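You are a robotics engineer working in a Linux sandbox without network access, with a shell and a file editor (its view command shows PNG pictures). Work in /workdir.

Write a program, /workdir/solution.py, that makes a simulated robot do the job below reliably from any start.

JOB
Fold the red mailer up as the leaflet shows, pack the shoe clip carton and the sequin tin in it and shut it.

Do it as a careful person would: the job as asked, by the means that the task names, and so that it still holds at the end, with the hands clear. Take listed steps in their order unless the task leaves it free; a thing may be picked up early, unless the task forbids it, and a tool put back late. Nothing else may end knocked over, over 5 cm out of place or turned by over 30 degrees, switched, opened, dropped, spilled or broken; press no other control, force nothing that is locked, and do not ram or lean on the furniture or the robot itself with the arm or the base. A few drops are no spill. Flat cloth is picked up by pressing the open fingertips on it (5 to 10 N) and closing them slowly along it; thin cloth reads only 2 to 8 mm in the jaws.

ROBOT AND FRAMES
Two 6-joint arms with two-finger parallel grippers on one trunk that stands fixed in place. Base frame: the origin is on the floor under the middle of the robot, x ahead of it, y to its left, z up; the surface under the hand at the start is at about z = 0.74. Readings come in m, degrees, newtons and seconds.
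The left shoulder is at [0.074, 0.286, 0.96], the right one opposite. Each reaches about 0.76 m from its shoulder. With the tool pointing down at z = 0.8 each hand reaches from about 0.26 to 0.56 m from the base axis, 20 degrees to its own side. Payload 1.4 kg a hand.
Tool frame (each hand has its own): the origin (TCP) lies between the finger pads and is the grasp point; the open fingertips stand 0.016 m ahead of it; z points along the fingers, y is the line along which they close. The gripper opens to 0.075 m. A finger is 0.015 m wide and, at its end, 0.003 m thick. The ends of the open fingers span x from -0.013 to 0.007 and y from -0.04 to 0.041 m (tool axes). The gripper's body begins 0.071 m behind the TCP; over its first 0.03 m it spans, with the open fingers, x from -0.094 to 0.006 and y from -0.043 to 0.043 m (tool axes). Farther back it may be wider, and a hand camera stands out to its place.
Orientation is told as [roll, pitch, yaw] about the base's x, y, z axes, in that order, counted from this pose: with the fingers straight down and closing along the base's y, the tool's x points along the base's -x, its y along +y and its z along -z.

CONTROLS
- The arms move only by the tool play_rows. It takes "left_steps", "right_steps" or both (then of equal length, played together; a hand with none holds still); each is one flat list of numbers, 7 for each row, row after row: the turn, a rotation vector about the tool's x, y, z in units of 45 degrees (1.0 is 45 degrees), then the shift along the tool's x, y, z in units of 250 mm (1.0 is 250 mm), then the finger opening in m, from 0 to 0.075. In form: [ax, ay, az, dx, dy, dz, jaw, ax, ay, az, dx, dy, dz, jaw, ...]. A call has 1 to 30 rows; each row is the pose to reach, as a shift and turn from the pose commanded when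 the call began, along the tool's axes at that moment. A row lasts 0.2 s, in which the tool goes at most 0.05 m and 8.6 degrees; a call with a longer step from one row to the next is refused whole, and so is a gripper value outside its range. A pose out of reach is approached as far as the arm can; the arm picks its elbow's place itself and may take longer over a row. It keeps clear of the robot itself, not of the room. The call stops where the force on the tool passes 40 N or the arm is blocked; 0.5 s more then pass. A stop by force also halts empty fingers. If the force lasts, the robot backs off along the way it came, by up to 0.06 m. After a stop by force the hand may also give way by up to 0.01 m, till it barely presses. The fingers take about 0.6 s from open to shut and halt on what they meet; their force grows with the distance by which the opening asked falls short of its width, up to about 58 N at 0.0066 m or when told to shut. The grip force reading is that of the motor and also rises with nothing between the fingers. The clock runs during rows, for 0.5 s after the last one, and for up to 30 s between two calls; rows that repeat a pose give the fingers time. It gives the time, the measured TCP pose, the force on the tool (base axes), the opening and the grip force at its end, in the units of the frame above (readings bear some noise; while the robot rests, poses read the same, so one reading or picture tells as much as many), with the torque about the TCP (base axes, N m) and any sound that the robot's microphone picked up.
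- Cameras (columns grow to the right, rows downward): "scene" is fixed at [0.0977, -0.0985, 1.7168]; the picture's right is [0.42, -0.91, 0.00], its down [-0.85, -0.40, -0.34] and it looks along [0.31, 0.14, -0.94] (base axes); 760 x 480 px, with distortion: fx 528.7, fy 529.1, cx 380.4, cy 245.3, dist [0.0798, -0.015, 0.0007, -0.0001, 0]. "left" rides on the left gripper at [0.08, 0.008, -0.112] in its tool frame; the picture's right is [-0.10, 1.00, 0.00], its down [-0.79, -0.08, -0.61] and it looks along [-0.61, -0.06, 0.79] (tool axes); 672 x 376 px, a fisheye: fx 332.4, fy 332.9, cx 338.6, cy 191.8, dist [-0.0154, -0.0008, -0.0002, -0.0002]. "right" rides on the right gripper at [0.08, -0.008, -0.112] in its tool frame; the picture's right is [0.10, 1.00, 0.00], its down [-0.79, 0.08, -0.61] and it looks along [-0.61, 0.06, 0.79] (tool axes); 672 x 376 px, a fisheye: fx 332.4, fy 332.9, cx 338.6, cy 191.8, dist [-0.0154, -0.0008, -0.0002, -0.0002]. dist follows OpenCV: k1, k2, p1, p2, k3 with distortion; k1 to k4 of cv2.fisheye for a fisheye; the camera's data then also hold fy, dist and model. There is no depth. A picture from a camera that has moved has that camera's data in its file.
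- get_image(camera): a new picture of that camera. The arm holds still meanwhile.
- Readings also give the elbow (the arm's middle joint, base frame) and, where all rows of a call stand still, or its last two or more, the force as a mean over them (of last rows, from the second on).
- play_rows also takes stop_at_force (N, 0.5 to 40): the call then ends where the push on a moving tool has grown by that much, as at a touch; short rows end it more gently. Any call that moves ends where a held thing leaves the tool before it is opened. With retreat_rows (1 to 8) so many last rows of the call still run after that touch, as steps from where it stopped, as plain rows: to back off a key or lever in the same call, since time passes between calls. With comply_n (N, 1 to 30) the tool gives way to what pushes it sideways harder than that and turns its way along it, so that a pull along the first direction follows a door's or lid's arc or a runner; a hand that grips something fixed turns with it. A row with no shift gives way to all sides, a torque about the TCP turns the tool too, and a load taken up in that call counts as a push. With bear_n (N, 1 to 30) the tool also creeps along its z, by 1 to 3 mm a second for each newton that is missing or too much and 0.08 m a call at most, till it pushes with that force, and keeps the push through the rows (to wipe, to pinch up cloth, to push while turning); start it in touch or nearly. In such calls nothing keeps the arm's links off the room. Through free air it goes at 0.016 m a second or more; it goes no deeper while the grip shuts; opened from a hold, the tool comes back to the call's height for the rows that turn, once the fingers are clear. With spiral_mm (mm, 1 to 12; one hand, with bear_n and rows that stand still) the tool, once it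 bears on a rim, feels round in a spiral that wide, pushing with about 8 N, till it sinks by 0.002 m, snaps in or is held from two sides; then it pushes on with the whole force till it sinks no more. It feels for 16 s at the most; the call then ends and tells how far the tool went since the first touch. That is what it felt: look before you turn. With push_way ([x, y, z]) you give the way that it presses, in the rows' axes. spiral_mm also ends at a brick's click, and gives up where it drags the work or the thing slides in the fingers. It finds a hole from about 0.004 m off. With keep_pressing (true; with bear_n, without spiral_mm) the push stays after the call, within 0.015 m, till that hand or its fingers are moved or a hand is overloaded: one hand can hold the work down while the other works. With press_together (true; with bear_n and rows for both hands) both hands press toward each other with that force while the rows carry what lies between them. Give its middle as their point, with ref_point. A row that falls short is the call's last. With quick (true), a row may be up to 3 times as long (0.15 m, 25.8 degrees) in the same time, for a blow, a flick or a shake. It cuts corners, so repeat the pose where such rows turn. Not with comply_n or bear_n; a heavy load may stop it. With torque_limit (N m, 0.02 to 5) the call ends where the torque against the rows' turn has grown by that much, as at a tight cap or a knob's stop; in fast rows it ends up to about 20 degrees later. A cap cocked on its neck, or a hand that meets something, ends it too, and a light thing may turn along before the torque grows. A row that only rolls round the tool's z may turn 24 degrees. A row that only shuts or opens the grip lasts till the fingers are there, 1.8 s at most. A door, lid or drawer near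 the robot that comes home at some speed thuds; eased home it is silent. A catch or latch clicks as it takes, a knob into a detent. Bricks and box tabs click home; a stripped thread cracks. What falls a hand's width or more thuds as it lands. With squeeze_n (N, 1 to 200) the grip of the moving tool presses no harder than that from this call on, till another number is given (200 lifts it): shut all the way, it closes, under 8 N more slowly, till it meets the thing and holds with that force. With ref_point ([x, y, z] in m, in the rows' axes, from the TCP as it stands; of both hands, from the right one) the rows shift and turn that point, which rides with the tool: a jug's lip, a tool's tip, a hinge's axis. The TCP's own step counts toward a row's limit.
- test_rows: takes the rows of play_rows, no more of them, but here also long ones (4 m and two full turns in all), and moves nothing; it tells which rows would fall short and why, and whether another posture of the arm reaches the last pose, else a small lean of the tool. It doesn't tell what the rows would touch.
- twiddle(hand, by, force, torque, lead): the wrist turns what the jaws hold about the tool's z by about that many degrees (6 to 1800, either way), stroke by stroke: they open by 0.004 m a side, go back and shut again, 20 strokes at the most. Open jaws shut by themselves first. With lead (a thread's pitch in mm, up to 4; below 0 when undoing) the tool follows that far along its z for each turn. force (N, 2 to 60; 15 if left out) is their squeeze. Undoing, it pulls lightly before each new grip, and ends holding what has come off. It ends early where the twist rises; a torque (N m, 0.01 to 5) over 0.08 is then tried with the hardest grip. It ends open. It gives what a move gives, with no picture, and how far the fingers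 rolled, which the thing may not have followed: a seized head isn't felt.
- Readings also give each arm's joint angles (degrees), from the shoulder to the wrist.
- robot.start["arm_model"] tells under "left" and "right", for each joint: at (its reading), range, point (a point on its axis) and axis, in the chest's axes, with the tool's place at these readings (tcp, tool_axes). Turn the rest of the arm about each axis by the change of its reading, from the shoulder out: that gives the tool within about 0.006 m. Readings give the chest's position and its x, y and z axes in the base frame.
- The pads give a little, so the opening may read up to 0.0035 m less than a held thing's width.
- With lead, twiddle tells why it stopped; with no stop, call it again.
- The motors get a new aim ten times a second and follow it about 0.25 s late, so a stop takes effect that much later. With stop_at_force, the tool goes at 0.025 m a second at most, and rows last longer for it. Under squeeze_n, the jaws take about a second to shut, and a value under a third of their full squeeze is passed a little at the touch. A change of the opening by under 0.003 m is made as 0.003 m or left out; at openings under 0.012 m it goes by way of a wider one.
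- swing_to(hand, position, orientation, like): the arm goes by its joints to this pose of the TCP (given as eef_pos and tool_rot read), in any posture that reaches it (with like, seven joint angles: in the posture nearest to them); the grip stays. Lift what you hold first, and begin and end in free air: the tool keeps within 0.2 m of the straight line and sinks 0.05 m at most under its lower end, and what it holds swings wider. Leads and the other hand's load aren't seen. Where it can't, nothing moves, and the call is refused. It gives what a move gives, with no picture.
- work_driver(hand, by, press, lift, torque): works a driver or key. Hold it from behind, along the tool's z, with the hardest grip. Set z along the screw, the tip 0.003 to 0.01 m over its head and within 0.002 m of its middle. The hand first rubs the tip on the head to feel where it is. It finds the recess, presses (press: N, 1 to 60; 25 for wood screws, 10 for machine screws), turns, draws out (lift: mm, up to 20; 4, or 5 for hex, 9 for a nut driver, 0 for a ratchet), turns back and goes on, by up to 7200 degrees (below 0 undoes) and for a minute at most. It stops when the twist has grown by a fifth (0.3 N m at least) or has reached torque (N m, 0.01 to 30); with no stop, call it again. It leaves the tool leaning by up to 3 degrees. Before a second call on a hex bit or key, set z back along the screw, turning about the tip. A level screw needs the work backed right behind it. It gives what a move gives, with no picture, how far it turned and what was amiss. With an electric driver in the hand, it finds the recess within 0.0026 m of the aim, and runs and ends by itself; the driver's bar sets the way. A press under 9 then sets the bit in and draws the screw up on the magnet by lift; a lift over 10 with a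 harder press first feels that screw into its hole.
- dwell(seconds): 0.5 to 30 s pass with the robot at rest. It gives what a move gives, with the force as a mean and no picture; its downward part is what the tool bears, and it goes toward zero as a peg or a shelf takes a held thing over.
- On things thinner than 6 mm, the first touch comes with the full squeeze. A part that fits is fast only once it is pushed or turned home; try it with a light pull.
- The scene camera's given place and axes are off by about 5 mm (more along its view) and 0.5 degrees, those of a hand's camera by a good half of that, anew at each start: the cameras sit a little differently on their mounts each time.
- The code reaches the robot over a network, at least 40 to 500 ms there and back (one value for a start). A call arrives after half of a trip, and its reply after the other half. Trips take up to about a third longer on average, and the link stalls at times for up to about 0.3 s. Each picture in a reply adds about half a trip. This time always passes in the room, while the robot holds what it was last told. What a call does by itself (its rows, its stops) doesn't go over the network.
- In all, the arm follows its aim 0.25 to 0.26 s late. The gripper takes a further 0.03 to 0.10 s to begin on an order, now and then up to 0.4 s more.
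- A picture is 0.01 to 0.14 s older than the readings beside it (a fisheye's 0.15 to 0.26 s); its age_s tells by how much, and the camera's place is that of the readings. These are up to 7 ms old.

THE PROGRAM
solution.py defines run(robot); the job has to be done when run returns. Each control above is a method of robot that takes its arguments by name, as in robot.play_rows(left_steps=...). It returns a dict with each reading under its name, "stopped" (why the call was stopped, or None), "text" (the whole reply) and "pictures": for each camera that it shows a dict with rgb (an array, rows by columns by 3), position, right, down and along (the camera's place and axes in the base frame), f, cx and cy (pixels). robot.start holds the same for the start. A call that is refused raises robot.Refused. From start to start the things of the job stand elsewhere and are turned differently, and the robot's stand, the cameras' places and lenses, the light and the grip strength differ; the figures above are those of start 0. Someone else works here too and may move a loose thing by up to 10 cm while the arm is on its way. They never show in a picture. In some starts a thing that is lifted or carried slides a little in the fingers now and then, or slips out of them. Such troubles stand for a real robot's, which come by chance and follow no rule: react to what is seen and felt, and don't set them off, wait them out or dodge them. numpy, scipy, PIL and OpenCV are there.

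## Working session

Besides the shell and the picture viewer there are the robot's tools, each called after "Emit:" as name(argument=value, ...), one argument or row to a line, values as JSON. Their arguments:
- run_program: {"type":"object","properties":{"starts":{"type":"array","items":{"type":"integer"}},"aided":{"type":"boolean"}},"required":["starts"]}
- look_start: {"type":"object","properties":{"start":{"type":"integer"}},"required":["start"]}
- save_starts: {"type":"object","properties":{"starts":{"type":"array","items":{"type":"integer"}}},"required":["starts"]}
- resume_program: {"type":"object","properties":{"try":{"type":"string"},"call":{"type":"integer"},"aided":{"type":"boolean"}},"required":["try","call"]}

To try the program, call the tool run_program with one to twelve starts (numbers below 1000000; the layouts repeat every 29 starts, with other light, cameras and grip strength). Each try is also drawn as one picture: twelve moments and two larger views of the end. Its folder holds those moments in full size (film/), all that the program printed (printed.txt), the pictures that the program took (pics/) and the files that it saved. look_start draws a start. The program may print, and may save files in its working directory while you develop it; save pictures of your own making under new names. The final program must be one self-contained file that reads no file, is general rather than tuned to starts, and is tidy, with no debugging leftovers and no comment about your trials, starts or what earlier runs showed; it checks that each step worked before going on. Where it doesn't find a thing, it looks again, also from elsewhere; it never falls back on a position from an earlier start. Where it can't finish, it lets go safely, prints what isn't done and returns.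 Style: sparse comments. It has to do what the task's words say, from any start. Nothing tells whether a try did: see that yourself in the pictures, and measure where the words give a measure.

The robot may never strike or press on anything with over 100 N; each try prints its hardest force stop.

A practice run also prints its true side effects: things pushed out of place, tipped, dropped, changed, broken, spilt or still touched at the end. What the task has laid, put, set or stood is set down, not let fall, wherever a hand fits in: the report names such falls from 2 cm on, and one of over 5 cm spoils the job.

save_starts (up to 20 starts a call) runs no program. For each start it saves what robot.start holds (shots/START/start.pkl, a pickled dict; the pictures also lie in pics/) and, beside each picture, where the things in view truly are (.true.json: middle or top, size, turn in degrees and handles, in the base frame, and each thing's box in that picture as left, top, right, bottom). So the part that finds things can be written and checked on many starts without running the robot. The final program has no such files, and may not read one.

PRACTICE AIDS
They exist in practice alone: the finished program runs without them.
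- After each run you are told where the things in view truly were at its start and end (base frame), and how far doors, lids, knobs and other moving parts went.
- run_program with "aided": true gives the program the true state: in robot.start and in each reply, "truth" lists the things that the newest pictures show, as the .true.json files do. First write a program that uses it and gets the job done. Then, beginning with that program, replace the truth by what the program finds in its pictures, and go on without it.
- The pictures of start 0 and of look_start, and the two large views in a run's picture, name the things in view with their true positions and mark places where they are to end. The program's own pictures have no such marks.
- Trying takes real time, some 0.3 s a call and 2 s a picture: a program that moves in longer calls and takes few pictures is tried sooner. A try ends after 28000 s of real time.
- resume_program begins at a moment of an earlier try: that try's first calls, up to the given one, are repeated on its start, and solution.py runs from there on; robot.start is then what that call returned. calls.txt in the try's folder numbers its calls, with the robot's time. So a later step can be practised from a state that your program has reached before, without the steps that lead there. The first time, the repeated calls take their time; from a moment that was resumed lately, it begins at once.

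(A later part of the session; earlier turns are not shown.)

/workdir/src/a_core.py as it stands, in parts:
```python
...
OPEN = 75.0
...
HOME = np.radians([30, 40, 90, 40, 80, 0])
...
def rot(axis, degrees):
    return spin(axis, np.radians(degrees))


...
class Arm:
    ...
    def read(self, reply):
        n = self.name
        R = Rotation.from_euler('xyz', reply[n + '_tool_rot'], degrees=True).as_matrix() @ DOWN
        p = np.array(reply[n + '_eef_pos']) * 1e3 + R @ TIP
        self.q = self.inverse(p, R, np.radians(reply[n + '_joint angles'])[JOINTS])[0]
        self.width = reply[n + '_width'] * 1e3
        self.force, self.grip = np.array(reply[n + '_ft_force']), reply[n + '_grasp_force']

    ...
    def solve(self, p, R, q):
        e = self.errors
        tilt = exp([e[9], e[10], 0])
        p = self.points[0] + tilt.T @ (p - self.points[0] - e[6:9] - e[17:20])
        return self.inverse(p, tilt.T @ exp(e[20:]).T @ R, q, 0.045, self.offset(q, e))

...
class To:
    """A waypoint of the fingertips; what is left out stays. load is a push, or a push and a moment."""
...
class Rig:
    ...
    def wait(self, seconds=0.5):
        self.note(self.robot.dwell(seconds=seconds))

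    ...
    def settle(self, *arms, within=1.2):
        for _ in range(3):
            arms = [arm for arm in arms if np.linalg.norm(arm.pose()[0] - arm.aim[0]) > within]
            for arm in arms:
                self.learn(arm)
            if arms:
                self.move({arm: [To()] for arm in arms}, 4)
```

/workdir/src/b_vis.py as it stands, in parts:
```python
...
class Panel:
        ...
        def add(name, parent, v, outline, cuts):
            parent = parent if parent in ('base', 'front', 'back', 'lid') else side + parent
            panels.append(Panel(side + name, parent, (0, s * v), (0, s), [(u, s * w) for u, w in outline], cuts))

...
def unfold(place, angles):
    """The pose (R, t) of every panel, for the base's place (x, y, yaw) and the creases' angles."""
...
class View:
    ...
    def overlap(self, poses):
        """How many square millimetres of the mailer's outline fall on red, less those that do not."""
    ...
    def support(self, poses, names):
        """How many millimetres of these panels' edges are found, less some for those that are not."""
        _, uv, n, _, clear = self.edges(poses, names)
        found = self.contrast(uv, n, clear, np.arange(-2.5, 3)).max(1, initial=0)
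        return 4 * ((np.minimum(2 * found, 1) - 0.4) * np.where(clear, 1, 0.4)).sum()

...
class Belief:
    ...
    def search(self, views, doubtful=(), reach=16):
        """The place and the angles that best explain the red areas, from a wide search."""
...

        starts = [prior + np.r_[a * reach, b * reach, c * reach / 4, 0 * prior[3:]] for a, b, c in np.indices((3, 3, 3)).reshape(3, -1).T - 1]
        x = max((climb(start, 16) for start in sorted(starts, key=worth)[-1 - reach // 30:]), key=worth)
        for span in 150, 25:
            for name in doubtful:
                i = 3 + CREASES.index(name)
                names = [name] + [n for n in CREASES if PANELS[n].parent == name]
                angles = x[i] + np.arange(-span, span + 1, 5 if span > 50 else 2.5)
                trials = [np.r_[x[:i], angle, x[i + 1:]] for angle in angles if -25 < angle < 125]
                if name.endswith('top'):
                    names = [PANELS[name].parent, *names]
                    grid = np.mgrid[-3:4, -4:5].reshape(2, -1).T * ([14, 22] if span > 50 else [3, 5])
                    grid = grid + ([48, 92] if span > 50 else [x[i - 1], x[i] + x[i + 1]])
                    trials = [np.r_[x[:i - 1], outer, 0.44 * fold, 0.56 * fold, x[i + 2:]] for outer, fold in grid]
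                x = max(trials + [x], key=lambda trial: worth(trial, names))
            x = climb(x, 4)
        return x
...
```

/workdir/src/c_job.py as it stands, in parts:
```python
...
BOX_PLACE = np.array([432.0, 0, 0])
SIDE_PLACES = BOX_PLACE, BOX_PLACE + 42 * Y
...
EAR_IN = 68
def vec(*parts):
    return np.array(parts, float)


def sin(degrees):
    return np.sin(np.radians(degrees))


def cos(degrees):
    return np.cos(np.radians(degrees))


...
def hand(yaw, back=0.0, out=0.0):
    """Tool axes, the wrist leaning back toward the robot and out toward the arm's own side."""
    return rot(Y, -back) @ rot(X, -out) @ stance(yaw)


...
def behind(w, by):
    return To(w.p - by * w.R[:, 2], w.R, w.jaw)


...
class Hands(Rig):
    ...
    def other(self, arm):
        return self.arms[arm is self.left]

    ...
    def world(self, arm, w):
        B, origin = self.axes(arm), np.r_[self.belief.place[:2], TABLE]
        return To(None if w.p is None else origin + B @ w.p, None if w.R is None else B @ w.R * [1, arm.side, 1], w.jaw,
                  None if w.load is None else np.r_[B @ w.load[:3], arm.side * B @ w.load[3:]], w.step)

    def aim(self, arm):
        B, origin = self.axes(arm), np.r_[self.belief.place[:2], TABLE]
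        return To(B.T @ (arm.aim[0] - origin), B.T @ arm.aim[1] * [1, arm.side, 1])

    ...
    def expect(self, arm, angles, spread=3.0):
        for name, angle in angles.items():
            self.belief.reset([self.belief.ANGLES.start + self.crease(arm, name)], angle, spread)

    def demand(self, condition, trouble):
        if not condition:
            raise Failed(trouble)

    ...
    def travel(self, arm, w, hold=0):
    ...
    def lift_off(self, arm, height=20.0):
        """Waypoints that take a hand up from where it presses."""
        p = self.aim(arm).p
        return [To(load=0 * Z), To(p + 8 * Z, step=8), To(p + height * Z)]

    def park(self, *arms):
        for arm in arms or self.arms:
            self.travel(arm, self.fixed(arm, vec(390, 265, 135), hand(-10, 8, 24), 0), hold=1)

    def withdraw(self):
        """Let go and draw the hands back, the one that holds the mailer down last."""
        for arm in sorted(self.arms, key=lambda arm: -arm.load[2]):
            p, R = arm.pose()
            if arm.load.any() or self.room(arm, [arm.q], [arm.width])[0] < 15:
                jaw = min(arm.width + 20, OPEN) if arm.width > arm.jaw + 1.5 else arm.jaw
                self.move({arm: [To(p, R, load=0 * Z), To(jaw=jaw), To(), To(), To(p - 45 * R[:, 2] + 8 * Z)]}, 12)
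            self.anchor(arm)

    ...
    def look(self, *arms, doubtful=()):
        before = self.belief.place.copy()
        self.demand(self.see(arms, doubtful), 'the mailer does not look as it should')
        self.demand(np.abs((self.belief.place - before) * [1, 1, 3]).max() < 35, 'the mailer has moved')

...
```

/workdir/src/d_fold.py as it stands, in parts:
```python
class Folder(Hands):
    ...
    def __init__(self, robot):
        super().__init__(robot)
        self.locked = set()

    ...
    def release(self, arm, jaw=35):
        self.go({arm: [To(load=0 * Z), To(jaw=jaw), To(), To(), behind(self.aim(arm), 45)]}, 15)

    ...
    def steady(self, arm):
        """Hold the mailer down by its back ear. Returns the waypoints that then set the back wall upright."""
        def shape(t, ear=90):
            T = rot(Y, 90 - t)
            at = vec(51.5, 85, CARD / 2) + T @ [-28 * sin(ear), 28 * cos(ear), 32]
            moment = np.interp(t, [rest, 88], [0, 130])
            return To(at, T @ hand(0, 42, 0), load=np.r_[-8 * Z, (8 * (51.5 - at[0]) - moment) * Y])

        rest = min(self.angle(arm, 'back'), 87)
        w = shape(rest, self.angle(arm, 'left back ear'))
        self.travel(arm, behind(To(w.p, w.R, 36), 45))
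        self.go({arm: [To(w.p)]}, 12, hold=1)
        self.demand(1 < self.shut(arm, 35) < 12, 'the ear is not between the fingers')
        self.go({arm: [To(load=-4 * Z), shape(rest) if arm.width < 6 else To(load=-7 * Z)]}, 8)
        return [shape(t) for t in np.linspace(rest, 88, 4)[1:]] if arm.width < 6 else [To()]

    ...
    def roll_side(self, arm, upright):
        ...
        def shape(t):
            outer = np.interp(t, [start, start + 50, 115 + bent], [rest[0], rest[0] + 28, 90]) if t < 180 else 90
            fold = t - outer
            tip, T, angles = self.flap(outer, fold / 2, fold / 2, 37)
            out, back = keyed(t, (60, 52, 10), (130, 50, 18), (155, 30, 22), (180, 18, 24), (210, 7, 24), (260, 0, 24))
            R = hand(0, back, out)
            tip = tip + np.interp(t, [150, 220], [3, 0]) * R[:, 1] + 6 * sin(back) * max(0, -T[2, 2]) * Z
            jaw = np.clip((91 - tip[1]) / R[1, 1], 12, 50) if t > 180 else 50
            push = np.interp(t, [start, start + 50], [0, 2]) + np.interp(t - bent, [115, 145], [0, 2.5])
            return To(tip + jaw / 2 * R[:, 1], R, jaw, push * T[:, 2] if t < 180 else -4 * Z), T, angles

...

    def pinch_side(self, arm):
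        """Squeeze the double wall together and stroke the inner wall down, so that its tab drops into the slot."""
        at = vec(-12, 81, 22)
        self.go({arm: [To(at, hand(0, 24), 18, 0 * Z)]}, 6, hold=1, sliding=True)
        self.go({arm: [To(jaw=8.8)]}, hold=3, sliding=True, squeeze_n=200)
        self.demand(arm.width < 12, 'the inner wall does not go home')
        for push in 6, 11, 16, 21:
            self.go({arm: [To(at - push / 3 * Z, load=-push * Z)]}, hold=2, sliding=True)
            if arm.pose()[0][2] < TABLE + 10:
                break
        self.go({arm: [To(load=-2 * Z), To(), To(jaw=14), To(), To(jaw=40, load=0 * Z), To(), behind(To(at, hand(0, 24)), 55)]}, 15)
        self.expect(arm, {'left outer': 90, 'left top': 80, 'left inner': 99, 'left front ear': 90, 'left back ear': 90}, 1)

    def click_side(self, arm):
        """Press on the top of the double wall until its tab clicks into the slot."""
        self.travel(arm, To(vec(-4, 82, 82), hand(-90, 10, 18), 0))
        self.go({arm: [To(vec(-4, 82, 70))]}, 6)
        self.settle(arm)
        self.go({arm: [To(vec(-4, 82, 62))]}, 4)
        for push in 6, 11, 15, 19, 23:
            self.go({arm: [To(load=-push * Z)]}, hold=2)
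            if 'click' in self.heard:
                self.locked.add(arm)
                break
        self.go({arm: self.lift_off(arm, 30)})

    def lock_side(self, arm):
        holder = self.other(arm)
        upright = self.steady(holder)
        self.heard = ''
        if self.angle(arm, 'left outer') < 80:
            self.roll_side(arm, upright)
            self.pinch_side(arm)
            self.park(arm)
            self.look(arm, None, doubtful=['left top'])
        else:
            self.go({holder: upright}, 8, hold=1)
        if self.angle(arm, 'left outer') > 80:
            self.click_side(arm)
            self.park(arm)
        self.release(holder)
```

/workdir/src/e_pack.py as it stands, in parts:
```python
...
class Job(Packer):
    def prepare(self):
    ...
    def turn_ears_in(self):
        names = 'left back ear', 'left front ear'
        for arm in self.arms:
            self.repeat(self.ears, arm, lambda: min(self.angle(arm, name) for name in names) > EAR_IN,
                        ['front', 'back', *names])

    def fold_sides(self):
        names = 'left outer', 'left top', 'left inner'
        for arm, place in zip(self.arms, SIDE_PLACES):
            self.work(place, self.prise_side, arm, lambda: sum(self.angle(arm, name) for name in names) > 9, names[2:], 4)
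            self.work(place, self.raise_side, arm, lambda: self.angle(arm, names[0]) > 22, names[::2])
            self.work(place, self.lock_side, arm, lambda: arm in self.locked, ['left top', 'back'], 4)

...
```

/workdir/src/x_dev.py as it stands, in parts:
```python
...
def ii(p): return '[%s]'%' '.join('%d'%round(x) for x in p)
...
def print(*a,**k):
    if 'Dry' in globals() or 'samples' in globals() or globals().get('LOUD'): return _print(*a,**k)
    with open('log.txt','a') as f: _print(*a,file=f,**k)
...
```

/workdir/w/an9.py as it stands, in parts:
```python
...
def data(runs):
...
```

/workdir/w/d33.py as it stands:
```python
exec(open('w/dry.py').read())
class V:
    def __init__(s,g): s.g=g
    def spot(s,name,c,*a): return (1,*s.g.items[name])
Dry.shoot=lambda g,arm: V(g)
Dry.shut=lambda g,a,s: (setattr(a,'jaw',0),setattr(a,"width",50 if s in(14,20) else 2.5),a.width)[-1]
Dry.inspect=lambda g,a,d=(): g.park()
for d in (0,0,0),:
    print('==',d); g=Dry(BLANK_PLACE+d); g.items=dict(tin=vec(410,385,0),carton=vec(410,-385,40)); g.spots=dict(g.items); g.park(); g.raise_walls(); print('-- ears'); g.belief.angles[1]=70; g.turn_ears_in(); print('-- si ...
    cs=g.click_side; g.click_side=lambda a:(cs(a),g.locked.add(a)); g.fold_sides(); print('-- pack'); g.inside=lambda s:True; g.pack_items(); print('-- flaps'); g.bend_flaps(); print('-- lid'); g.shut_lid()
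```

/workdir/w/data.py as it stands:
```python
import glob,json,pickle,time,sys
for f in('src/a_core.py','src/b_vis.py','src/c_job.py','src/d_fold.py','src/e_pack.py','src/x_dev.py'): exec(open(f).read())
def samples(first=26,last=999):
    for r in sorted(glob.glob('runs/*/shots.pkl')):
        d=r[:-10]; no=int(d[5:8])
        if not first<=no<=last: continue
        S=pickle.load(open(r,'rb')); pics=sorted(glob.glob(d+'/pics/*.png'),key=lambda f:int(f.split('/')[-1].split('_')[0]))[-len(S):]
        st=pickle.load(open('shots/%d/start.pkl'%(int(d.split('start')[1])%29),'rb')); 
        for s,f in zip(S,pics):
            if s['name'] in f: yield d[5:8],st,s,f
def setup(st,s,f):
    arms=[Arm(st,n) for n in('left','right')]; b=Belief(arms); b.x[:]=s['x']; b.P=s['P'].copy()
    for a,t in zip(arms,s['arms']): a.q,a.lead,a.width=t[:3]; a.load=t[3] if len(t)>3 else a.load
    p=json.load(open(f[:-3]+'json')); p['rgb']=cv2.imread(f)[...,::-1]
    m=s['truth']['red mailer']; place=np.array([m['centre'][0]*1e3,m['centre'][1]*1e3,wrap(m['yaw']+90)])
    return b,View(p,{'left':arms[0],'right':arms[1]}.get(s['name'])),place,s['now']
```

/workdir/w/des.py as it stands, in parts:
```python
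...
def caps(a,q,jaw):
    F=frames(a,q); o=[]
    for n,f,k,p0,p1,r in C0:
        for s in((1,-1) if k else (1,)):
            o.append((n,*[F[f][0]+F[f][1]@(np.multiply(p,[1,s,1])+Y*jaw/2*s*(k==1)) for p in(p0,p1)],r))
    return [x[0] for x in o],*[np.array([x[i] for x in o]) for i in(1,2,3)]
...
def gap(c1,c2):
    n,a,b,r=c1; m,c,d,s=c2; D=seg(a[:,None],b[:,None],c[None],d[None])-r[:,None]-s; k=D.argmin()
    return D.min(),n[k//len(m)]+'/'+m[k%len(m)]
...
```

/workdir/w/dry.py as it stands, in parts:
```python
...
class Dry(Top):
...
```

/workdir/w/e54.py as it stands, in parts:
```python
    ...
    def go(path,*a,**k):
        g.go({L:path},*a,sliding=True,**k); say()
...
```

```bash
cd /workdir; cat > w/d35.py <<'E'
exec(open('w/dry.py').read())
import io,contextlib
for arm,place,A in (L,BOX_PLACE,dict(fr=83,ba=88,lfe=90,lbe=90,rfe=85,rbe=90,lo=90,lt=70,li=110)),(R,SIDE_PLACES[1],dict(fr=88,ba=90,lfe=90,lbe=90,rfe=90,rbe=90,lo=90,lt=80,li=100,ro=90,rt=70,ri=110)):
  for hb,hz in (50,36),(54,38),(57,40):
    g=Dry(place,**A); g.park(); h=g.other(arm)
    with contextlib.redirect_stdout(io.StringIO()):
        up=g.steady(h); g.go({h:up}); g.go({h:[To(vec(24,85,hz),hand(0,hb),2.5)]})
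    def G(p,R_,j):
        w=g.world(arm,To(p,R_,j)); q,m=arm.solve(w.p,w.R,HOME); return '%.0f%s'%gap(caps(arm,q,j),g.c[h])
    print(arm.name,hb,' '.join('%d/%d:%s'%(lean,out,G(vec(u,85+20*sin(out),16),rot(X,out)@hand(0,lean),12)) for lean,u in ((18,-20),(21,-18)) for out in(11,14)))
    print('    press',' '.join('%d/%d/%d:%s'%(yaw,back,out,G(vec(-8,82,62),hand(yaw,back,out),0)) for yaw in(-90,-60) for back in(0,10) for out in(0,6)))
E
python w/d35.py; for s in 0 7 1 2; do echo "--- $s"; sed -n '/packing the/,$p' runs/089_start$s/log.txt | grep -E "spot|see" | cut -c1-120; done
```

```text
left 50 18/11:27l4/rackA 18/14:16l4/rackA 21/11:20l4/l4 21/14:15l4/l4
    press -90/0/0:15rackC/rackA -90/0/6:25rackC/rackA -90/10/0:7l5/l4 -90/10/6:25l5/l4 -60/0/0:11rackA/rackA -60/0/6:20rackA/rackA -60/10/0:9rackA/rackA -60/10/6:21rackA/rackA
left 54 18/11:29l4/rackA 18/14:19l4/rackA 21/11:28l4/rackA 21/14:17l4/rackA
    press -90/0/0:15rackC/rackA -90/0/6:26rackC/rackA -90/10/0:15rackC/rackA -90/10/6:26rackC/rackA -60/0/0:14rackA/rackA -60/0/6:22rackA/rackA -60/10/0:10rackA/rackA -60/10/6:20rackA/rackA
left 57 18/11:32l4/rackA 18/14:22l4/rackA 21/11:30l4/rackA 21/14:19l4/rackA
    press -90/0/0:15rackC/rackA -90/0/6:26rackC/rackA -90/10/0:15rackC/rackA -90/10/6:26rackC/rackA -60/0/0:18rackA/rackA -60/0/6:25rackA/rackA -60/10/0:11rackA/rackA -60/10/6:21rackA/rackA
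right 50 18/11:21l4/rackA 18/14:11l4/rackA 21/11:18l4/l4 21/14:11l4/rackA
    press -90/0/0:15rackC/rackA -90/0/6:25rackC/rackA -90/10/0:7l5/l4 -90/10/6:23l4/l4 -60/0/0:11rackA/rackA -60/0/6:20rackA/rackA -60/10/0:10rackA/rackA -60/10/6:22rackA/rackA
right 54 18/11:23l4/rackA 18/14:13l4/rackA 21/11:22l4/rackA 21/14:12l4/rackA
    press -90/0/0:15rackC/rackA -90/0/6:25rackC/rackA -90/10/0:15rackC/rackA -90/10/6:26rackC/rackA -60/0/0:14rackA/rackA -60/0/6:22rackA/rackA -60/10/0:9rackA/rackA -60/10/6:20rackA/rackA
right 57 18/11:25l4/rackA 18/14:15l4/rackA 21/11:23l4/rackA 21/14:13l4/rackA
    press -90/0/0:15rackC/rackA -90/0/6:26rackC/rackA -90/10/0:15rackC/rackA -90/10/6:26rackC/rackA -60/0/0:17rackA/rackA -60/0/6:24rackA/rackA -60/10/0:10rackA/rackA -60/10/6:20rackA/rackA
--- 0
#516 inspect see0.93 t1  off[ 5.8  1.  -0.6] lt+6 li+6 ri+8 |  
#518 take spot r carton 0.82 [412 -379 220] err[7 2 0]
#531 pack spot r carton 0.47 [442 -2 270] err[1 6 1]
#537 inspect see0.93 t1  off[ 5.3  1.4 -0.8] lt+7 li+6 ri+8 |  
#539 take spot l tin 0.85 [406 389 0] err[8 -2 0]
#553 pack spot l tin 0.74 [441 1 0] err[4 -1 0]
#560 inspect see0.93 t1  off[ 5.4  1.4 -0.8] lt+7 li+6 ri+8 |  
#570 hold_front see0.93 t0  off[ 5.6 -0.1 -0.8] lt+7 li+6 ri+8 |  
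#588 inspect see0.95 t1  off[ 5.3  1.1 -0.1] lt+7 li+6 ri+7 |  
#600 hold_front see0.94 t0  off[ 5.3  0.5 -0.9] lt+7 li+6 ri+7 |  
#616 inspect see0.90 t1  off[ 4.8  1.4 -0.9] lt+7 li+6 ri+7 |  
#625 hold_front see0.96 t0  off[ 5.1  1.4 -0.7] lt+7 li+5 ri+7 |  
#643 inspect see0.94 t1  off[ 5.4  0.8 -0.6] lt+7 li+5 ri+7 |  
#653 hold_front see0.96 t0  off[ 4.6  0.4 -0.2] lt+7 li+5 ri+7 |  
#669 inspect see0.90 t1  off[ 5.4  1.5 -0. ] lt+7 li+5 ri+7 |  
#678 hold_front see0.90 t0  off[ 5.3  0.4 -0.5] lt+7 li+5 ri+7 |  
#702 inspect see0.89 t1  off[ 4.4  1.2 -0.5] lt+7 li+5 ri+7 |  
#728 inspect see0.86 t1  off[ 5.7  1.8 -0.4] lt+8 li+5 ri+6 |  
--- 7
#511 inspect see0.92 t1  off[ 3.4 -4.2 -0.2] rt+6 ri+6 |  
#513 take spot r carton 0.83 [412 -387 220] err[5 -4 0]
#529 pack spot r carton 0.59 [444 7 270] err[3 7 1]
#536 inspect see0.93 t1  off[ 3.6 -3.9 -0.2] rt+6 ri+6 |  
#538 take spot l tin 0.81 [408 377 0] err[5 -9 0]
#553 pack spot l tin 0.75 [443 -1 0] err[4 -7 0]
#560 inspect see0.92 t1  off[ 3.8 -3.9 -0.2] rt+6 ri+6 |  
#571 hold_front see0.88 t0  off[ 3.4 -3.4 -0.2] rt+6 ri+6 |  
#589 inspect see0.93 t1  off[ 3.  -3.3  0.4] rt+6 ri+6 |  
#598 hold_front see0.89 t0  off[ 3.3 -2.2  0.6] rt+6 ri+6 |  
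#614 inspect see0.91 t1  off[ 3.2 -3.8  0.2] rt+6 ri+6 |  
#623 hold_front see0.95 t0  off[ 3.5 -4.  -0.1] lt+4 rt+6 ri+6 |  
#641 inspect see0.92 t1  off[ 3.7 -3.8  0.5] lt+5 rt+6 ri+6 |  
#653 hold_front see0.98 t0  off[ 3.9 -2.7 -0.6] lt+5 rt+6 ri+6 |  
#669 inspect see0.93 t1  off[ 2.4 -4.4 -0.3] lt+7 rt+6 ri+6 |  
#679 hold_front see0.95 t0  off[ 4.4 -5.3 -0.1] lt+8 rt+6 ri+6 |  
#705 inspect see0.90 t1  off[ 2.9 -3.7 -0.2] lt+8 rt+5 ri+5 |  
#733 inspect see0.89 t1  off[ 4.  -2.7  0.6] tu-4 lt+8 rt+5 ri+5 |  
--- 1
#563 inspect see0.93 t1  off[ 4.3  5.1 -0. ] lt+8 li+4 rt+5 ri+6 |  
#565 take spot r carton 0.85 [408 -385 40] err[5 4 0]
#580 pack spot r carton 0.54 [442 10 90] err[2 20 0]
#587 inspect see0.94 t1  off[4.3 5.  0.2] lt+8 rt+5 ri+6 |  
#589 take spot l tin 0.84 [408 385 0] err[3 3 0]
#604 pack spot l tin 0.72 [440 -1 0] err[2 3 0]
#611 inspect see0.94 t1  off[4.1 5.2 0.2] lt+8 rt+5 ri+6 |  
#620 hold_front see0.91 t0  off[ 4.   4.5 -0.2] lt+8 rt+5 ri+6 |  
#638 inspect see0.94 t1  off[ 4.1  5.1 -0.2] lt+8 rt+5 ri+6 |  
#650 hold_front see0.91 t0  off[3.8 4.5 0.2] lt+8 rt+5 ri+6 |  
#666 inspect see0.93 t1  off[3.7 5.1 0.1] lt+8 li+4 rt+5 ri+6 |  
#675 hold_front see0.96 t0  off[ 4.8  5.9 -0.6] lt+8 lw-4 rt+6 ri+6 |  
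#693 inspect see0.93 t1  off[3.8 5.7 0.1] lt+8 rt+6 ri+6 |  
#702 hold_front see0.96 t0  off[4.2 5.4 0. ] lt+9 lw-5 rt+6 ri+6 |  
#718 inspect see0.92 t1  off[3.8 5.6 0.3] lt+8 lw-4 rt+6 ri+6 |  
#728 hold_front see0.94 t0  off[ 4.   3.9 -0.2] lt+9 rt+6 ri+6 |  
#754 inspect see0.88 t1  off[ 3.9  5.2 -0.4] lt+9 rt+5 ri+5 |  
#781 inspect see0.87 t1  off[4.5 5.2 0.7] lt+9 rt+5 ri+5 |  
--- 2
#537 inspect see0.94 t1  off[-1.2  1.3  0.2] lt+8 li+5 ri+13 |  
#539 take spot r carton 0.38 [406 -381 42] err[3 2 2]
#554 pack spot r carton 0.54 [439 -4 90] err[-4 7 2]
#561 inspect see0.92 t1  off[-1.   0.9  0.2] lt+8 li+5 ri+13 |  
#563 take spot l tin 0.85 [408 385 0] err[1 0 0]
#575 pack spot l tin 0.72 [439 2 0] err[-1 2 0]
#582 inspect see0.92 t1  off[-1.   1.2  0.2] lt+8 li+5 ri+13 |  
#591 hold_front see0.91 t0  off[-0.5  0.7 -0.2] lt+8 li+5 ri+13 |  
#609 inspect see0.95 t1  off[-1.3  1.3  0.1] lt+8 li+5 ri+13 |  
#619 hold_front see0.93 t0  off[-1.   0.3  0.3] lt+8 li+5 ri+13 |  
#635 inspect see0.92 t1  off[-1.6  1.4  0.2] lt+8 li+5 ri+12 |  
#645 hold_front see0.92 t0  off[-0.7  2.2  0.3] lt+8 li+5 ri+12 |  
#663 inspect see0.90 t1  off[-1.4  1.7  0.2] lt+8 li+4 ri+12 |  
#674 hold_front see0.87 t0  off[-1.   2.2  0.2] lt+9 li+4 ri+12 |  
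#690 inspect see0.92 t1  off[-1.1  1.6  0.4] lt+8 li+4 ri+12 rw-5 |  
#699 hold_front see0.94 t0  off[-0.8  1.3 -0. ] lt+8 li+4 ri+12 rw-5 |  
#722 inspect see0.85 t1  off[-1.2  1.2 -0.3] lt+8 ri+12 |  
#748 inspect see0.87 t1  off[-0.9  2.  -0.3] tu-4 lt+9 li+4 ri+11 |  
```

```bash
cd /workdir; python - <<'E'
s=open('src/d_fold.py').read()
a=s.index("    def pinch_side"); 
s=s[:a]+'''    def pinch_side(self, arm):
        """Squeeze the double wall together and roll the grip inward, which levers the tab down into its slot."""
        def rolled(angle):
            return vec(-17, 83 + 20 * sin(angle), 21), rot(X, angle) @ hand(0, 21)

        self.go({arm: [To(*rolled(0), 18, 0 * Z)]}, 6, sliding=True)
        for angle in 0, -5, 2, -5, 0:
            self.go({arm: [To(*rolled(angle), 8.8)]}, 6, hold=4, sliding=True, squeeze_n=200)
            if arm.width < 11.5:
                break
        self.demand(arm.width < 11.5, 'the inner wall does not go home')
        self.go({arm: [To(*rolled(0), 0, -8 * Z)]}, 6, hold=4, sliding=True, squeeze_n=20)
        for angle in 5, 9, 13:
            self.go({arm: [To(*rolled(angle), load=vec(0, 0, -10, 600, 0, 0))]}, 6, hold=2, sliding=True)
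        self.go({arm: [To(jaw=24, load=-2 * Z)]}, hold=2, sliding=True)
        self.go({arm: [To(*rolled(0), 40, 0 * Z), To(), behind(To(*rolled(0)), 55)]}, 12)
        self.expect(arm, {'left outer': 90, 'left top': 80, 'left inner': 99, 'left front ear': 90, 'left back ear': 90}, 1)

    def click_side(self, arm):
        """Press on the top of the double wall, so that its tab clicks home."""
        self.travel(arm, To(vec(-4, 81, 82), hand(-90, 10, 3), 0))
        self.go({arm: [To(vec(-4, 81, 70))]}, 6)
        self.settle(arm)
        self.go({arm: [To(vec(-4, 81, 62))]}, 4)
        for push in 7, 14, 20:
            self.go({arm: [To(load=-push * Z)]}, hold=2)
        self.wait(1.5)
        self.go({arm: self.lift_off(arm, 30)})

    def lock_side(self, arm):
        holder = self.other(arm)
        upright = self.steady(holder)
        self.heard = ''
        if self.angle(arm, 'left outer') < 80:
            self.roll_side(arm, upright)
            self.pinch_side(arm)
            self.park(arm)
            self.look(arm, None, doubtful=['left top'])
        else:
            self.go({holder: upright}, 8, hold=1)
        if self.angle(arm, 'left outer') > 80:
            self.click_side(arm)
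            self.park(arm)
            self.presses[arm] += 2 if 'click' in self.heard else 1
        self.release(holder)
'''
s=s.replace("self.locked = set()","self.presses = {arm: 0 for arm in self.arms}")
s=s.replace("28 * cos(ear), 32]","28 * cos(ear), 37]").replace("T @ hand(0, 42, 0), load","T @ hand(0, 55, 0), load")
s=s.replace("self.travel(arm, behind(To(w.p, w.R, 36), 45))","self.travel(arm, To(w.p + [-12, 0, 36], w.R, 36))")
s=s.replace("(180, 18, 24), (210, 7, 24), (260, 0, 24))","(180, 18, 24), (210, 7, 24), (260, 0, 22))")
open('src/d_fold.py','w').write(s)
s=open('src/c_job.py').read()
s=s.replace("jaw = min(arm.width + 20, OPEN) if arm.width > arm.jaw + 1.5 else arm.jaw","jaw = min(arm.width + 20, OPEN) if arm.width > 1.2 else 0")
open('src/c_job.py','w').write(s)
E
cat w/data.py; grep -n "release" src/*.py
```

```text
import glob,json,pickle,time,sys
for f in('src/a_core.py','src/b_vis.py','src/c_job.py','src/d_fold.py','src/e_pack.py','src/x_dev.py'): exec(open(f).read())
def samples(first=26,last=999):
    for r in sorted(glob.glob('runs/*/shots.pkl')):
        d=r[:-10]; no=int(d[5:8])
        if not first<=no<=last: continue
        S=pickle.load(open(r,'rb')); pics=sorted(glob.glob(d+'/pics/*.png'),key=lambda f:int(f.split('/')[-1].split('_')[0]))[-len(S):]
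        st=pickle.load(open('shots/%d/start.pkl'%(int(d.split('start')[1])%29),'rb')); 
        for s,f in zip(S,pics):
            if s['name'] in f: yield d[5:8],st,s,f
def setup(st,s,f):
    arms=[Arm(st,n) for n in('left','right')]; b=Belief(arms); b.x[:]=s['x']; b.P=s['P'].copy()
    for a,t in zip(arms,s['arms']): a.q,a.lead,a.width=t[:3]; a.load=t[3] if len(t)>3 else a.load
    p=json.load(open(f[:-3]+'json')); p['rgb']=cv2.imread(f)[...,::-1]
    m=s['truth']['red mailer']; place=np.array([m['centre'][0]*1e3,m['centre'][1]*1e3,wrap(m['yaw']+90)])
    return b,View(p,{'left':arms[0],'right':arms[1]}.get(s['name'])),place,s['now']
src/d_fold.py:155:        self.release(arm)
src/d_fold.py:172:    def release(self, arm, jaw=35):
src/d_fold.py:178:        self.release(arm)
src/d_fold.py:214:        self.release(holder)
src/d_fold.py:350:        self.release(holder)
src/e_pack.py:169:        self.release(self.other(arm))
src/e_pack.py:199:        self.release(self.other(arm))
```

```bash
cd /workdir; python - <<'E'
s=open('src/d_fold.py').read()
s=s.replace("self.presses = {arm: 0 for arm in self.arms}","self.locked = set()")
s=s.replace("""            self.click_side(arm)
            self.park(arm)
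            self.presses[arm] += 2 if 'click' in self.heard else 1
        self.release(holder)
""","""            self.click_side(arm, 20)
            if 'click' not in self.heard:
                self.click_side(arm, 24)
            self.locked.add(arm)
            self.park(arm)
        self.release(holder, vec(-12, 0, 38))
""")
s=s.replace("def click_side(self, arm):","def click_side(self, arm, force):").replace("for push in 7, 14, 20:","for push in 7, 14, force:")
s=s.replace("""    def release(self, arm, jaw=35):
        self.go({arm: [To(load=0 * Z), To(jaw=jaw), To(), To(), behind(self.aim(arm), 45)]}, 15)""","""    def release(self, arm, away=None):
        w = self.aim(arm)
        self.go({arm: [To(load=0 * Z), To(jaw=35), To(), To(), behind(w, 45) if away is None else To(w.p + away)]}, 15)""")
open('src/d_fold.py','w').write(s)
s=open('src/e_pack.py').read()
s=s.replace("lambda: arm in self.locked, ['left top', 'back'], 4)","lambda: arm in self.locked and self.angle(arm, names[0]) > 80,\n                      ['left top', 'back'], 4)")
open('src/e_pack.py','w').write(s)
s=open('w/d33.py').read()
s=s.replace("cs=g.click_side; g.click_side=lambda a:(cs(a),g.locked.add(a)); ","").replace("if s in(14,20) else 2.5","if s in(14,20) else 2.5").replace("g.inside=lambda s:True","g.inside=lambda s:True")
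s=s.replace("for d in (0,0,0),:","Dry.demand=lambda g,c,t:None\nfor d in (0,0,0),:")
open('w/d33.py','w').write(s)
E
python w/d33.py | sed -n '/-- sides/,/-- pack/p' | grep -vE "^(prise|raise)" | sed -E 's/ (tip-)?[lr](o|t|i)[0-9](@\[[^]]*\])?//g' | awk 'NF>2' | cut -c1-170
cat > w/d36.py <<'E'
exec(open('w/data.py').read())
import itertools
for run,n in ('26',263),('7',323):
    S=[(st,s,f) for no,st,s,f in samples(89,89) if 'start'+run+'/' in f and n-3<s['n']<=n]
    print([f for _,_,f in S])
    b,v,pl,now=setup(*S[0]); views=[]
    for t in S:
        _,v,_,_=setup(*t); v.arm={'left':b.arms[0],'right':b.arms[1]}.get(t[1]['name']); b.prepare(v); views.append(v)
    print('prior',ii(b.angles),'true',ii(now),S[0][1]['doubtful'])
    x=np.r_[b.place,now]; x[:3]=b.search(views)[:3]
    for a in range(70,116,5):
        x[3]=a; P=unfold(x[:3],x[3:]); print(a,[int(v.overlap(P)) for v in views],[int(8*v.support(P,['front','left front ear','right front ear'])) for v in views])
E
python w/d36.py
```

```text
  sweep80 l gap21fing/rackC
steady:234 r tip-rbe0@[43 90 47]
roll_side:303 r tip-rbe0@[39 85 46]
  sweep230 l lfe2
  sweep260 l lfe0
pinch_side:312 l lfe0 tip-lfe0
pinch_side:314 l lfe0 tip-lfe0
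pinch_side:318 l lfe0 tip-lfe0
pinch_side:320 l lfe0 tip-lfe0
pinch_side:320 l lfe0 tip-lfe0
pinch_side:320 l gap19l4/rackA lfe0 tip-lfe0
pinch_side:321 l gap21l4/rackA lfe1 tip-lfe2
click_side:328 l gap20rackC/rackA
click_side:330 l gap19rackC/rackA
click_side:332 l gap19rackC/rackA
click_side:332 l gap19rackC/rackA
click_side:332 l gap19rackC/rackA
click_side:334 l gap19rackC/rackA@[-4 81 62]
click_side:328 l gap20rackC/rackA
click_side:330 l gap19rackC/rackA
click_side:332 l gap19rackC/rackA
click_side:332 l gap19rackC/rackA
click_side:332 l gap19rackC/rackA
click_side:334 l gap19rackC/rackA@[-4 81 62]
  route park:192 l n43 t1.0 room 24..24..98
release:174 r tip-rbe0@[25 85 39]
carry:169 l fr0@[-59 10 46] tip-fr0@[-59 10 46]
carry:170 l fr0 tip-fr0
release:174 l fr0@[-59 38 46] tip-fr0@[-59 38 46]
  sweep80 r gap24fing/rackC rw3
steady:234 l tip-lbe0@[25 85 40]
roll_side:303 l tip-lbe0@[25 85 40] lfe7@[25 85 39]
  sweep230 r rfe2
  sweep260 r rfe0
pinch_side:312 r rfe0 tip-rfe0
pinch_side:314 r rfe0 tip-rfe0
pinch_side:318 r rfe0 tip-rfe0
pinch_side:320 r rfe0 tip-rfe0
pinch_side:320 r rfe0 tip-rfe0
pinch_side:320 r gap14l4/rackA rfe0 tip-rfe0
pinch_side:321 r gap16l4/rackA rfe1 tip-rfe2
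click_side:328 r gap19rackC/rackA
click_side:330 r gap19rackC/rackA
click_side:332 r gap19rackC/rackA
click_side:332 r gap19rackC/rackA
click_side:332 r gap19rackC/rackA
click_side:334 r gap19rackC/rackA@[-4 81 62]
click_side:328 r gap19rackC/rackA
click_side:330 r gap19rackC/rackA
click_side:332 r gap19rackC/rackA
click_side:332 r gap19rackC/rackA
click_side:332 r gap19rackC/rackA
click_side:334 r gap19rackC/rackA@[-4 81 62]
release:174 l lfe7@[25 85 39] tip-lbe0@[25 85 39]
['runs/089_start26/pics/299_left.png', 'runs/089_start26/pics/300_right.png', 'runs/089_start26/pics/301_scene.png']
prior [83 66 0 0 80 80 0 1 1 1 -8 -2 -1 1 0 1] true [82 67 -1 -1 88 79 1 0 0 1 -7 -1 0 0 0 0] ['front', 'back', 'left back ear', 'left front ear']
70 [46921, 48109, 62404] [-290, 358, 1088]
75 [46950, 48722, 63474] [-57, 489, 1215]
80 [47078, 48922, 64378] [859, 654, 1289]
85 [47080, 48920, 64399] [858, 869, 242]
90 [47011, 48960, 64410] [1178, -29, 212]
95 [46967, 48954, 64410] [1119, 679, 132]
100 [46935, 48953, 64410] [998, 791, 1068]
105 [46921, 48951, 64426] [1047, 731, 1036]
110 [46931, 48947, 64458] [1097, 774, 1010]
115 [46944, 48948, 64458] [1133, 781, 1025]
['runs/089_start7/pics/364_right.png', 'runs/089_start7/pics/365_left.png', 'runs/089_start7/pics/366_scene.png']
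prior [84 66 0 -2 87 80 -1 1 0 1 80 81 -1 2 0 0] true [83 67 -1 -1 88 80 1 0 0 1 88 80 0 0 0 0] ['front', 'back', 'right back ear', 'right front ear']
70 [47656, 48233, 62621] [339, 213, 130]
75 [47718, 48431, 63689] [477, 363, 842]
80 [47705, 48478, 64549] [773, 727, 972]
85 [47729, 48494, 65362] [1551, 744, 268]
90 [47726, 48508, 65409] [1192, 226, 587]
95 [47724, 48511, 65409] [1053, 912, 561]
100 [47726, 48509, 65409] [947, 848, 345]
105 [47721, 48508, 65409] [918, 796, 1012]
110 [47718, 48505, 65409] [905, 787, 1003]
115 [47718, 48503, 65409] [899, 764, 1020]
```

```bash
cd /workdir; python - <<'E'
s=open('src/b_vis.py').read()
s=s.replace("""                trials = [np.r_[x[:i], angle, x[i + 1:]] for angle in angles if -25 < angle < 125]""","""                most = 92 if name in ('front', 'back') else 125
                trials = [np.r_[x[:i], angle, x[i + 1:]] for angle in angles if -25 < angle < most]""")
open('src/b_vis.py','w').write(s)
s=open('src/e_pack.py').read()
s=s.replace("""> EAR_IN,
                        ['front', 'back', *names])""","""> EAR_IN, ['back', *names])""")
open('src/e_pack.py','w').write(s)
E
for s in 1 26; do sed -n '/raising the/,/folding the side/p' runs/089_start$s/log.txt | sed 's/stopped in row.*/STOP/' | cut -c1-120 | head -$((s==1?24:125)); echo; done
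```

```text
== #89 t148 raising the front and back walls
#92 prise see0.82 t0  off[ 1.1  3.6 -0.1]  |  
#95 prise l[-78 40 2]e[-4 -1 1] w58.0 |  box[388 -3 14 0] 
#96 prise l[-79 40 6]e[-3 -1 1] w55.8 | fr9 
#97 prise l[-80 40 10]e[-2 -1 1] w55.8 | fr16 
#98 prise l[-75 40 20]e[-1 1 2] w54.9 | fr38 
#100 prise l[-67 40 52]e[0 -1 -5] | fr17 
#105 inspect see0.96 t1  off[3.1 4.4 0.1]  |  
#109 lift_front see0.80 t0  off[ 1.3  5.9 -0.2]  |  
#113 lift_front r[-79 45 27]e[-1 1 -1] | fr22 
#114 lift_front r[-72 45 38]e[3 1 1] | fr40 
#115 lift_front r[-60 45 51]e[5 0 3] | fr59 
#116 lift_front r[-44 47 57]e[-2 -2 0] | fr68 
#117 lift_front r[-33 52 57]e[1 -6 4] | fr89 
#118 lift_front r[-18 47 64]e[2 1 1] | fr108 box[390 -3 14 0] STOP
#118 DEMAND lift_front: a move was cut short n row 2 (left hand): the force on the tool passed its limit at 40 N (the re
Backing off: a move was cut short.
#119 withdraw l[24 41 45]e[2 0 -3] | fr83 box[406 3 16 0] 
#122 park l[63 255 135]e[2 0 2] | fr80 
#123 park r[-64 260 135]e[-1 1 -1] | fr57 box[426 -73 34 0] 
#126 inspect see0.98 t1  off[ 3.6  3.3 -0.1]  |  
#130 drag see0.81 t1  off[ 2.6  3.4 -0.1]  |  
#132 drag l[15 143 3]e[0 -2 0] r[-8 92 3]e[0 2 3] |  box[415 -56 29 0] 
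#133 drag l[30 167 3]e[0 -1 0] r[-16 64 3]e[1 2 3] |  box[404 -35 25 0] 

== #89 t160 raising the front and back walls
#92 prise see0.84 t0  off[-0.9  1.8  0. ]  |  
#97 prise l[-78 40 2]e[-3 -1 -1] w64.4 |  box[395 -6 19 0] 
#98 prise l[-80 40 7]e[-4 -2 -1] w55.9 | fr10 
#99 prise l[-80 40 10]e[-3 -1 -1] w55.9 | fr16 
#100 prise l[-75 40 20]e[-2 0 0] w54.8 | fr38 
#102 prise l[-67 40 52]e[1 -2 -2] | fr17 
#107 inspect see0.98 t1  off[-0.6  1.5  0. ]  |  
#112 lift_front see0.81 t0  off[-1.2  1.6 -0.2]  |  
#115 lift_front r[-79 45 27]e[-1 1 -2] | fr21 
#116 lift_front r[-72 45 38]e[6 1 3] | fr44 
#117 lift_front r[-60 45 51]e[10 1 3] | fr63 box[397 -6 19 0] 
#118 lift_front r[-44 47 57]e[0 0 -1] | fr70 
#119 lift_front r[-33 52 57]e[8 0 7] | fr96 
#120 lift_front r[-24 54 55]e[10 -1 9] | fr109 
#121 lift_front r[-65 45 46]e[0 0 -1] | fr56 
#128 inspect see0.96 t1  off[-0.7  1.7 -0.2]  |  
#131 prise see0.89 t0  off[-2.5  0.6 -0.2]  |  
#135 prise l[170 99 5]e[-5 2 -1] w45.5 | lw2 
#136 prise l[170 102 9]e[-4 -1 -1] w45.5 | lw9 
#137 prise l[170 101 12]e[-4 -2 -1] w45.1 | lw16 
#138 prise l[170 97 20]e[-4 -3 -1] w45.1 | lw38 
#140 prise l[162 90 50]e[1 2 0] | lw17 
#145 inspect see0.96 t1  off[ 0.3  2.6 -0.3]  |  
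#153 lift_back l[169 79 38]e[-1 0 0] | lw19 
#154 lift_back l[152 61 63]e[5 4 1] | ba12 lid6 lw23 
#155 lift_back l[119 46 88]e[9 4 -2] | ba31 lid7 box[399 -6 19 0] 
#156 lift_back l[87 51 102]e[-1 -2 3] | ba56 lw19 
#157 lift_back l[52 57 108]e[-2 -2 -2] | ba77 lid2 
#158 wait |  box[397 -7 20 0] 
#159 lift_back l[105 138 116]e[2 0 2] | ba38 
#165 inspect see0.95 t2  off[ 0.4  2.2 -0.3]  |  
#169 drag see0.90 t0  off[ 0.1  2.2 -0.3]  |  
#171 drag l[38 120 3]e[-13 2 -1] r[4 114 3]e[1 1 1] |  box[406 0 16 0] 
#172 drag l[75 119 3]e[-7 5 0] r[8 107 3]e[2 0 2] |  box[425 11 9 0] 
#173 drag l[75 119 3]e[-2 4 0] r[8 107 3]e[3 -1 2] |  box[427 12 8 0] 
#174 drag l[75 119 3]e[6 3 0] r[8 107 3]e[3 -1 2] |  box[431 13 6 0] 
#176 park l[-31 252 135]e[1 0 1] | ba35 lid0 
#180 inspect see0.95 t1  off[ 0.2  1.2 -0.7]  |  
#183 bend r[-68 111 24]e[2 -1 2] w2.2 | fr54 rfe13 
#185 bend r[-62 110 28]e[-4 0 -2] w2.2 |  box[429 12 5 0] 
#186 bend r[-48 111 29]e[-4 1 -1] w2.2 | fr101 rfe-3 
#187 bend r[-33 108 25]e[1 0 6] w2.2 | fr143 lfe-9 rfe-23 box[434 14 6 4] 
#188 wait | fr145 lfe-20 box[434 14 6 2] 
#189 bend r[-51 111 29]e[1 1 -2] w2.2 | fr89 lfe-7 rfe-0 box[434 13 6 0] 
#190 release r[-51 147 56]e[2 1 -3] | fr84 rfe-7 
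#195 inspect see0.93 t2  off[ 0.8  1.5 -0.5]  |  
#200 wait |  box[436 13 6 0] 
#202 carry r[-57 38 47]e[2 -1 0] w2.6 |  box[423 0 11 0] 
#209 inspect see0.94 t0  off[-0.2  1.9 -0.7]  |  
#215 bend l[75 111 16]e[-5 -5 5] w2.2 | ba33 lbe23 box[421 -2 11 4] 
#217 bend l[69 109 26]e[-1 -2 -3] w2.2 |  box[419 -1 10 1] 
#218 bend l[48 111 29]e[-6 0 -5] w2.2 | ba98 lid-2 lbe-1 lw4 box[412 0 10 0] 
#219 bend l[35 109 25]e[-8 0 -5] w2.2 | ba140 lbe-18 lw-11 box[410 0 10 0] 
#221 bend l[54 111 29]e[-8 2 -5] w2.2 | ba80 lbe3 lw1 box[412 -1 11 1] 
#222 release l[56 147 56]e[-1 1 -2] | lbe-2 
#227 inspect see0.95 t2  off[ 0.1  1.5 -0.3]  |  
== #227 t465 turning the ears in
#231 wait | ba78 box[414 -1 12 0] 
#233 carry r[-57 38 47]e[-2 -1 -1] w2.6 |  box[430 -1 1 0] 
#234 carry r[-57 38 46]e[-1 0 -1] w2.6 | ba76 
#236 ears see0.93 t0  off[0.5 1.3 0.1]  |  box[432 -2 0 0] 
#239 ear l[44 119 20]e[-6 -4 0] | ba79 lbe35 
#240 ear l[31 113 24]e[-2 -2 -1] | ba89 lbe51 box[431 -2 1 2] 
#241 ear l[22 90 29]e[-3 -3 1] | ba80 lbe93 box[432 -3 0 0] 
#242 ear l[26 71 29]e[-1 -1 2] | ba72 lbe116 
#243 ear l[36 58 26]e[2 3 -2] | ba66 lbe139 
#245 ear l[13 135 39]e[2 -1 2] | lbe79 
#247 ears see0.93 t0  off[-0.5  1.6 -0.4]  |  
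#250 ear l[-41 119 19]e[2 -4 2] | lfe23 box[437 -6 -1 0] 
#251 ear l[-26 109 22]e[0 -3 2] | lfe53 
#252 ear l[-19 90 25]e[7 -1 4] | lfe86 
#253 ear l[-21 72 25]e[3 -1 2] | lfe117 
#254 ear l[-31 59 23]e[-3 0 -1] | lfe155 
#256 ear l[-19 134 37]e[1 -1 -1] | lfe88 
#263 inspect see0.91 t2  off[-0.2  1.8 -0.3] fr+25 lfe-4 WRONG |  
#267 wait | fr82 
#268 carry l[-58 38 47]e[-1 -1 0] w2.6 |  box[432 -3 0 1] 
#269 carry l[-58 38 46]e[-1 1 0] w2.6 |  box[433 0 1 0] 
#271 ears see0.94 t0  off[-0.4  1.5 -0.4] lfe-4 |  
#274 ear r[47 119 21]e[-7 -5 2] | fr85 ba77 rbe34 box[432 0 1 3] 
#275 ear r[35 113 27]e[-2 -2 -1] | ba88 rbe49 
#276 ear r[27 90 33]e[0 -4 2] | fr82 ba79 rbe95 box[433 0 1 0] 
#277 ear r[31 71 33]e[-2 -7 5] | ba69 rbe124 
#278 ear r[40 58 28]e[1 -1 3] | ba66 rbe142 
#280 ear r[18 135 44]e[4 1 2] | rbe80 
#282 ears see0.93 t0  off[-0.1  1.1  0.1]  |  
#285 ear r[-42 119 19]e[3 -2 2] | rfe28 box[437 2 2 0] 
#286 ear r[-26 109 22]e[3 0 3] | rfe56 
#287 ear r[-19 90 25]e[3 -1 3] | rfe90 
#288 ear r[-22 72 26]e[-1 0 -1] | rfe122 
#289 ear r[-32 59 24]e[-4 0 -1] | rfe155 
#291 ear r[-19 134 38]e[4 0 0] | rfe88 
#298 inspect see0.96 t2  off[-0.3  1.9 -0.3]  |  
== #298 t637 folding the side walls
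```

```bash
cd /workdir; ls; wc -l src/*; cat mk; cat w/e51.py; cat src/f_run.py
```

```text
__pycache__
mk
old
pics
runs
shots
solution.py
src
start0
w
  342 src/a_core.py
  440 src/b_vis.py
  290 src/c_job.py
  353 src/d_fold.py
  320 src/e_pack.py
   14 src/f_run.py
  113 src/x_dev.py
 1872 total
cat src/a_core.py src/b_vis.py src/c_job.py src/d_fold.py src/e_pack.py src/x_dev.py $1 > solution.py
shift
echo "STATES=[]" >> solution.py
while [ -n "$1" ]; do echo "STATES.append('$(base64 -w0 runs/$1/state_$2.pkl)')" >> solution.py; shift; shift; done
python -m py_compile solution.py
def run(robot):
    g=Dev(robot); g.play_stages()


def run(robot):
    job = Job(robot)
    stages = job.stages()
    try:
        while stages:
            stages[0][1]()
            del stages[0]
    except (Failed, robot.Refused) as failure:
        print('Stopped: %s. Not done: %s.' % (failure, '; '.join(name for name, _ in stages)))
        job.give_up()
    else:
        print('The mailer is folded, packed and shut.')
```

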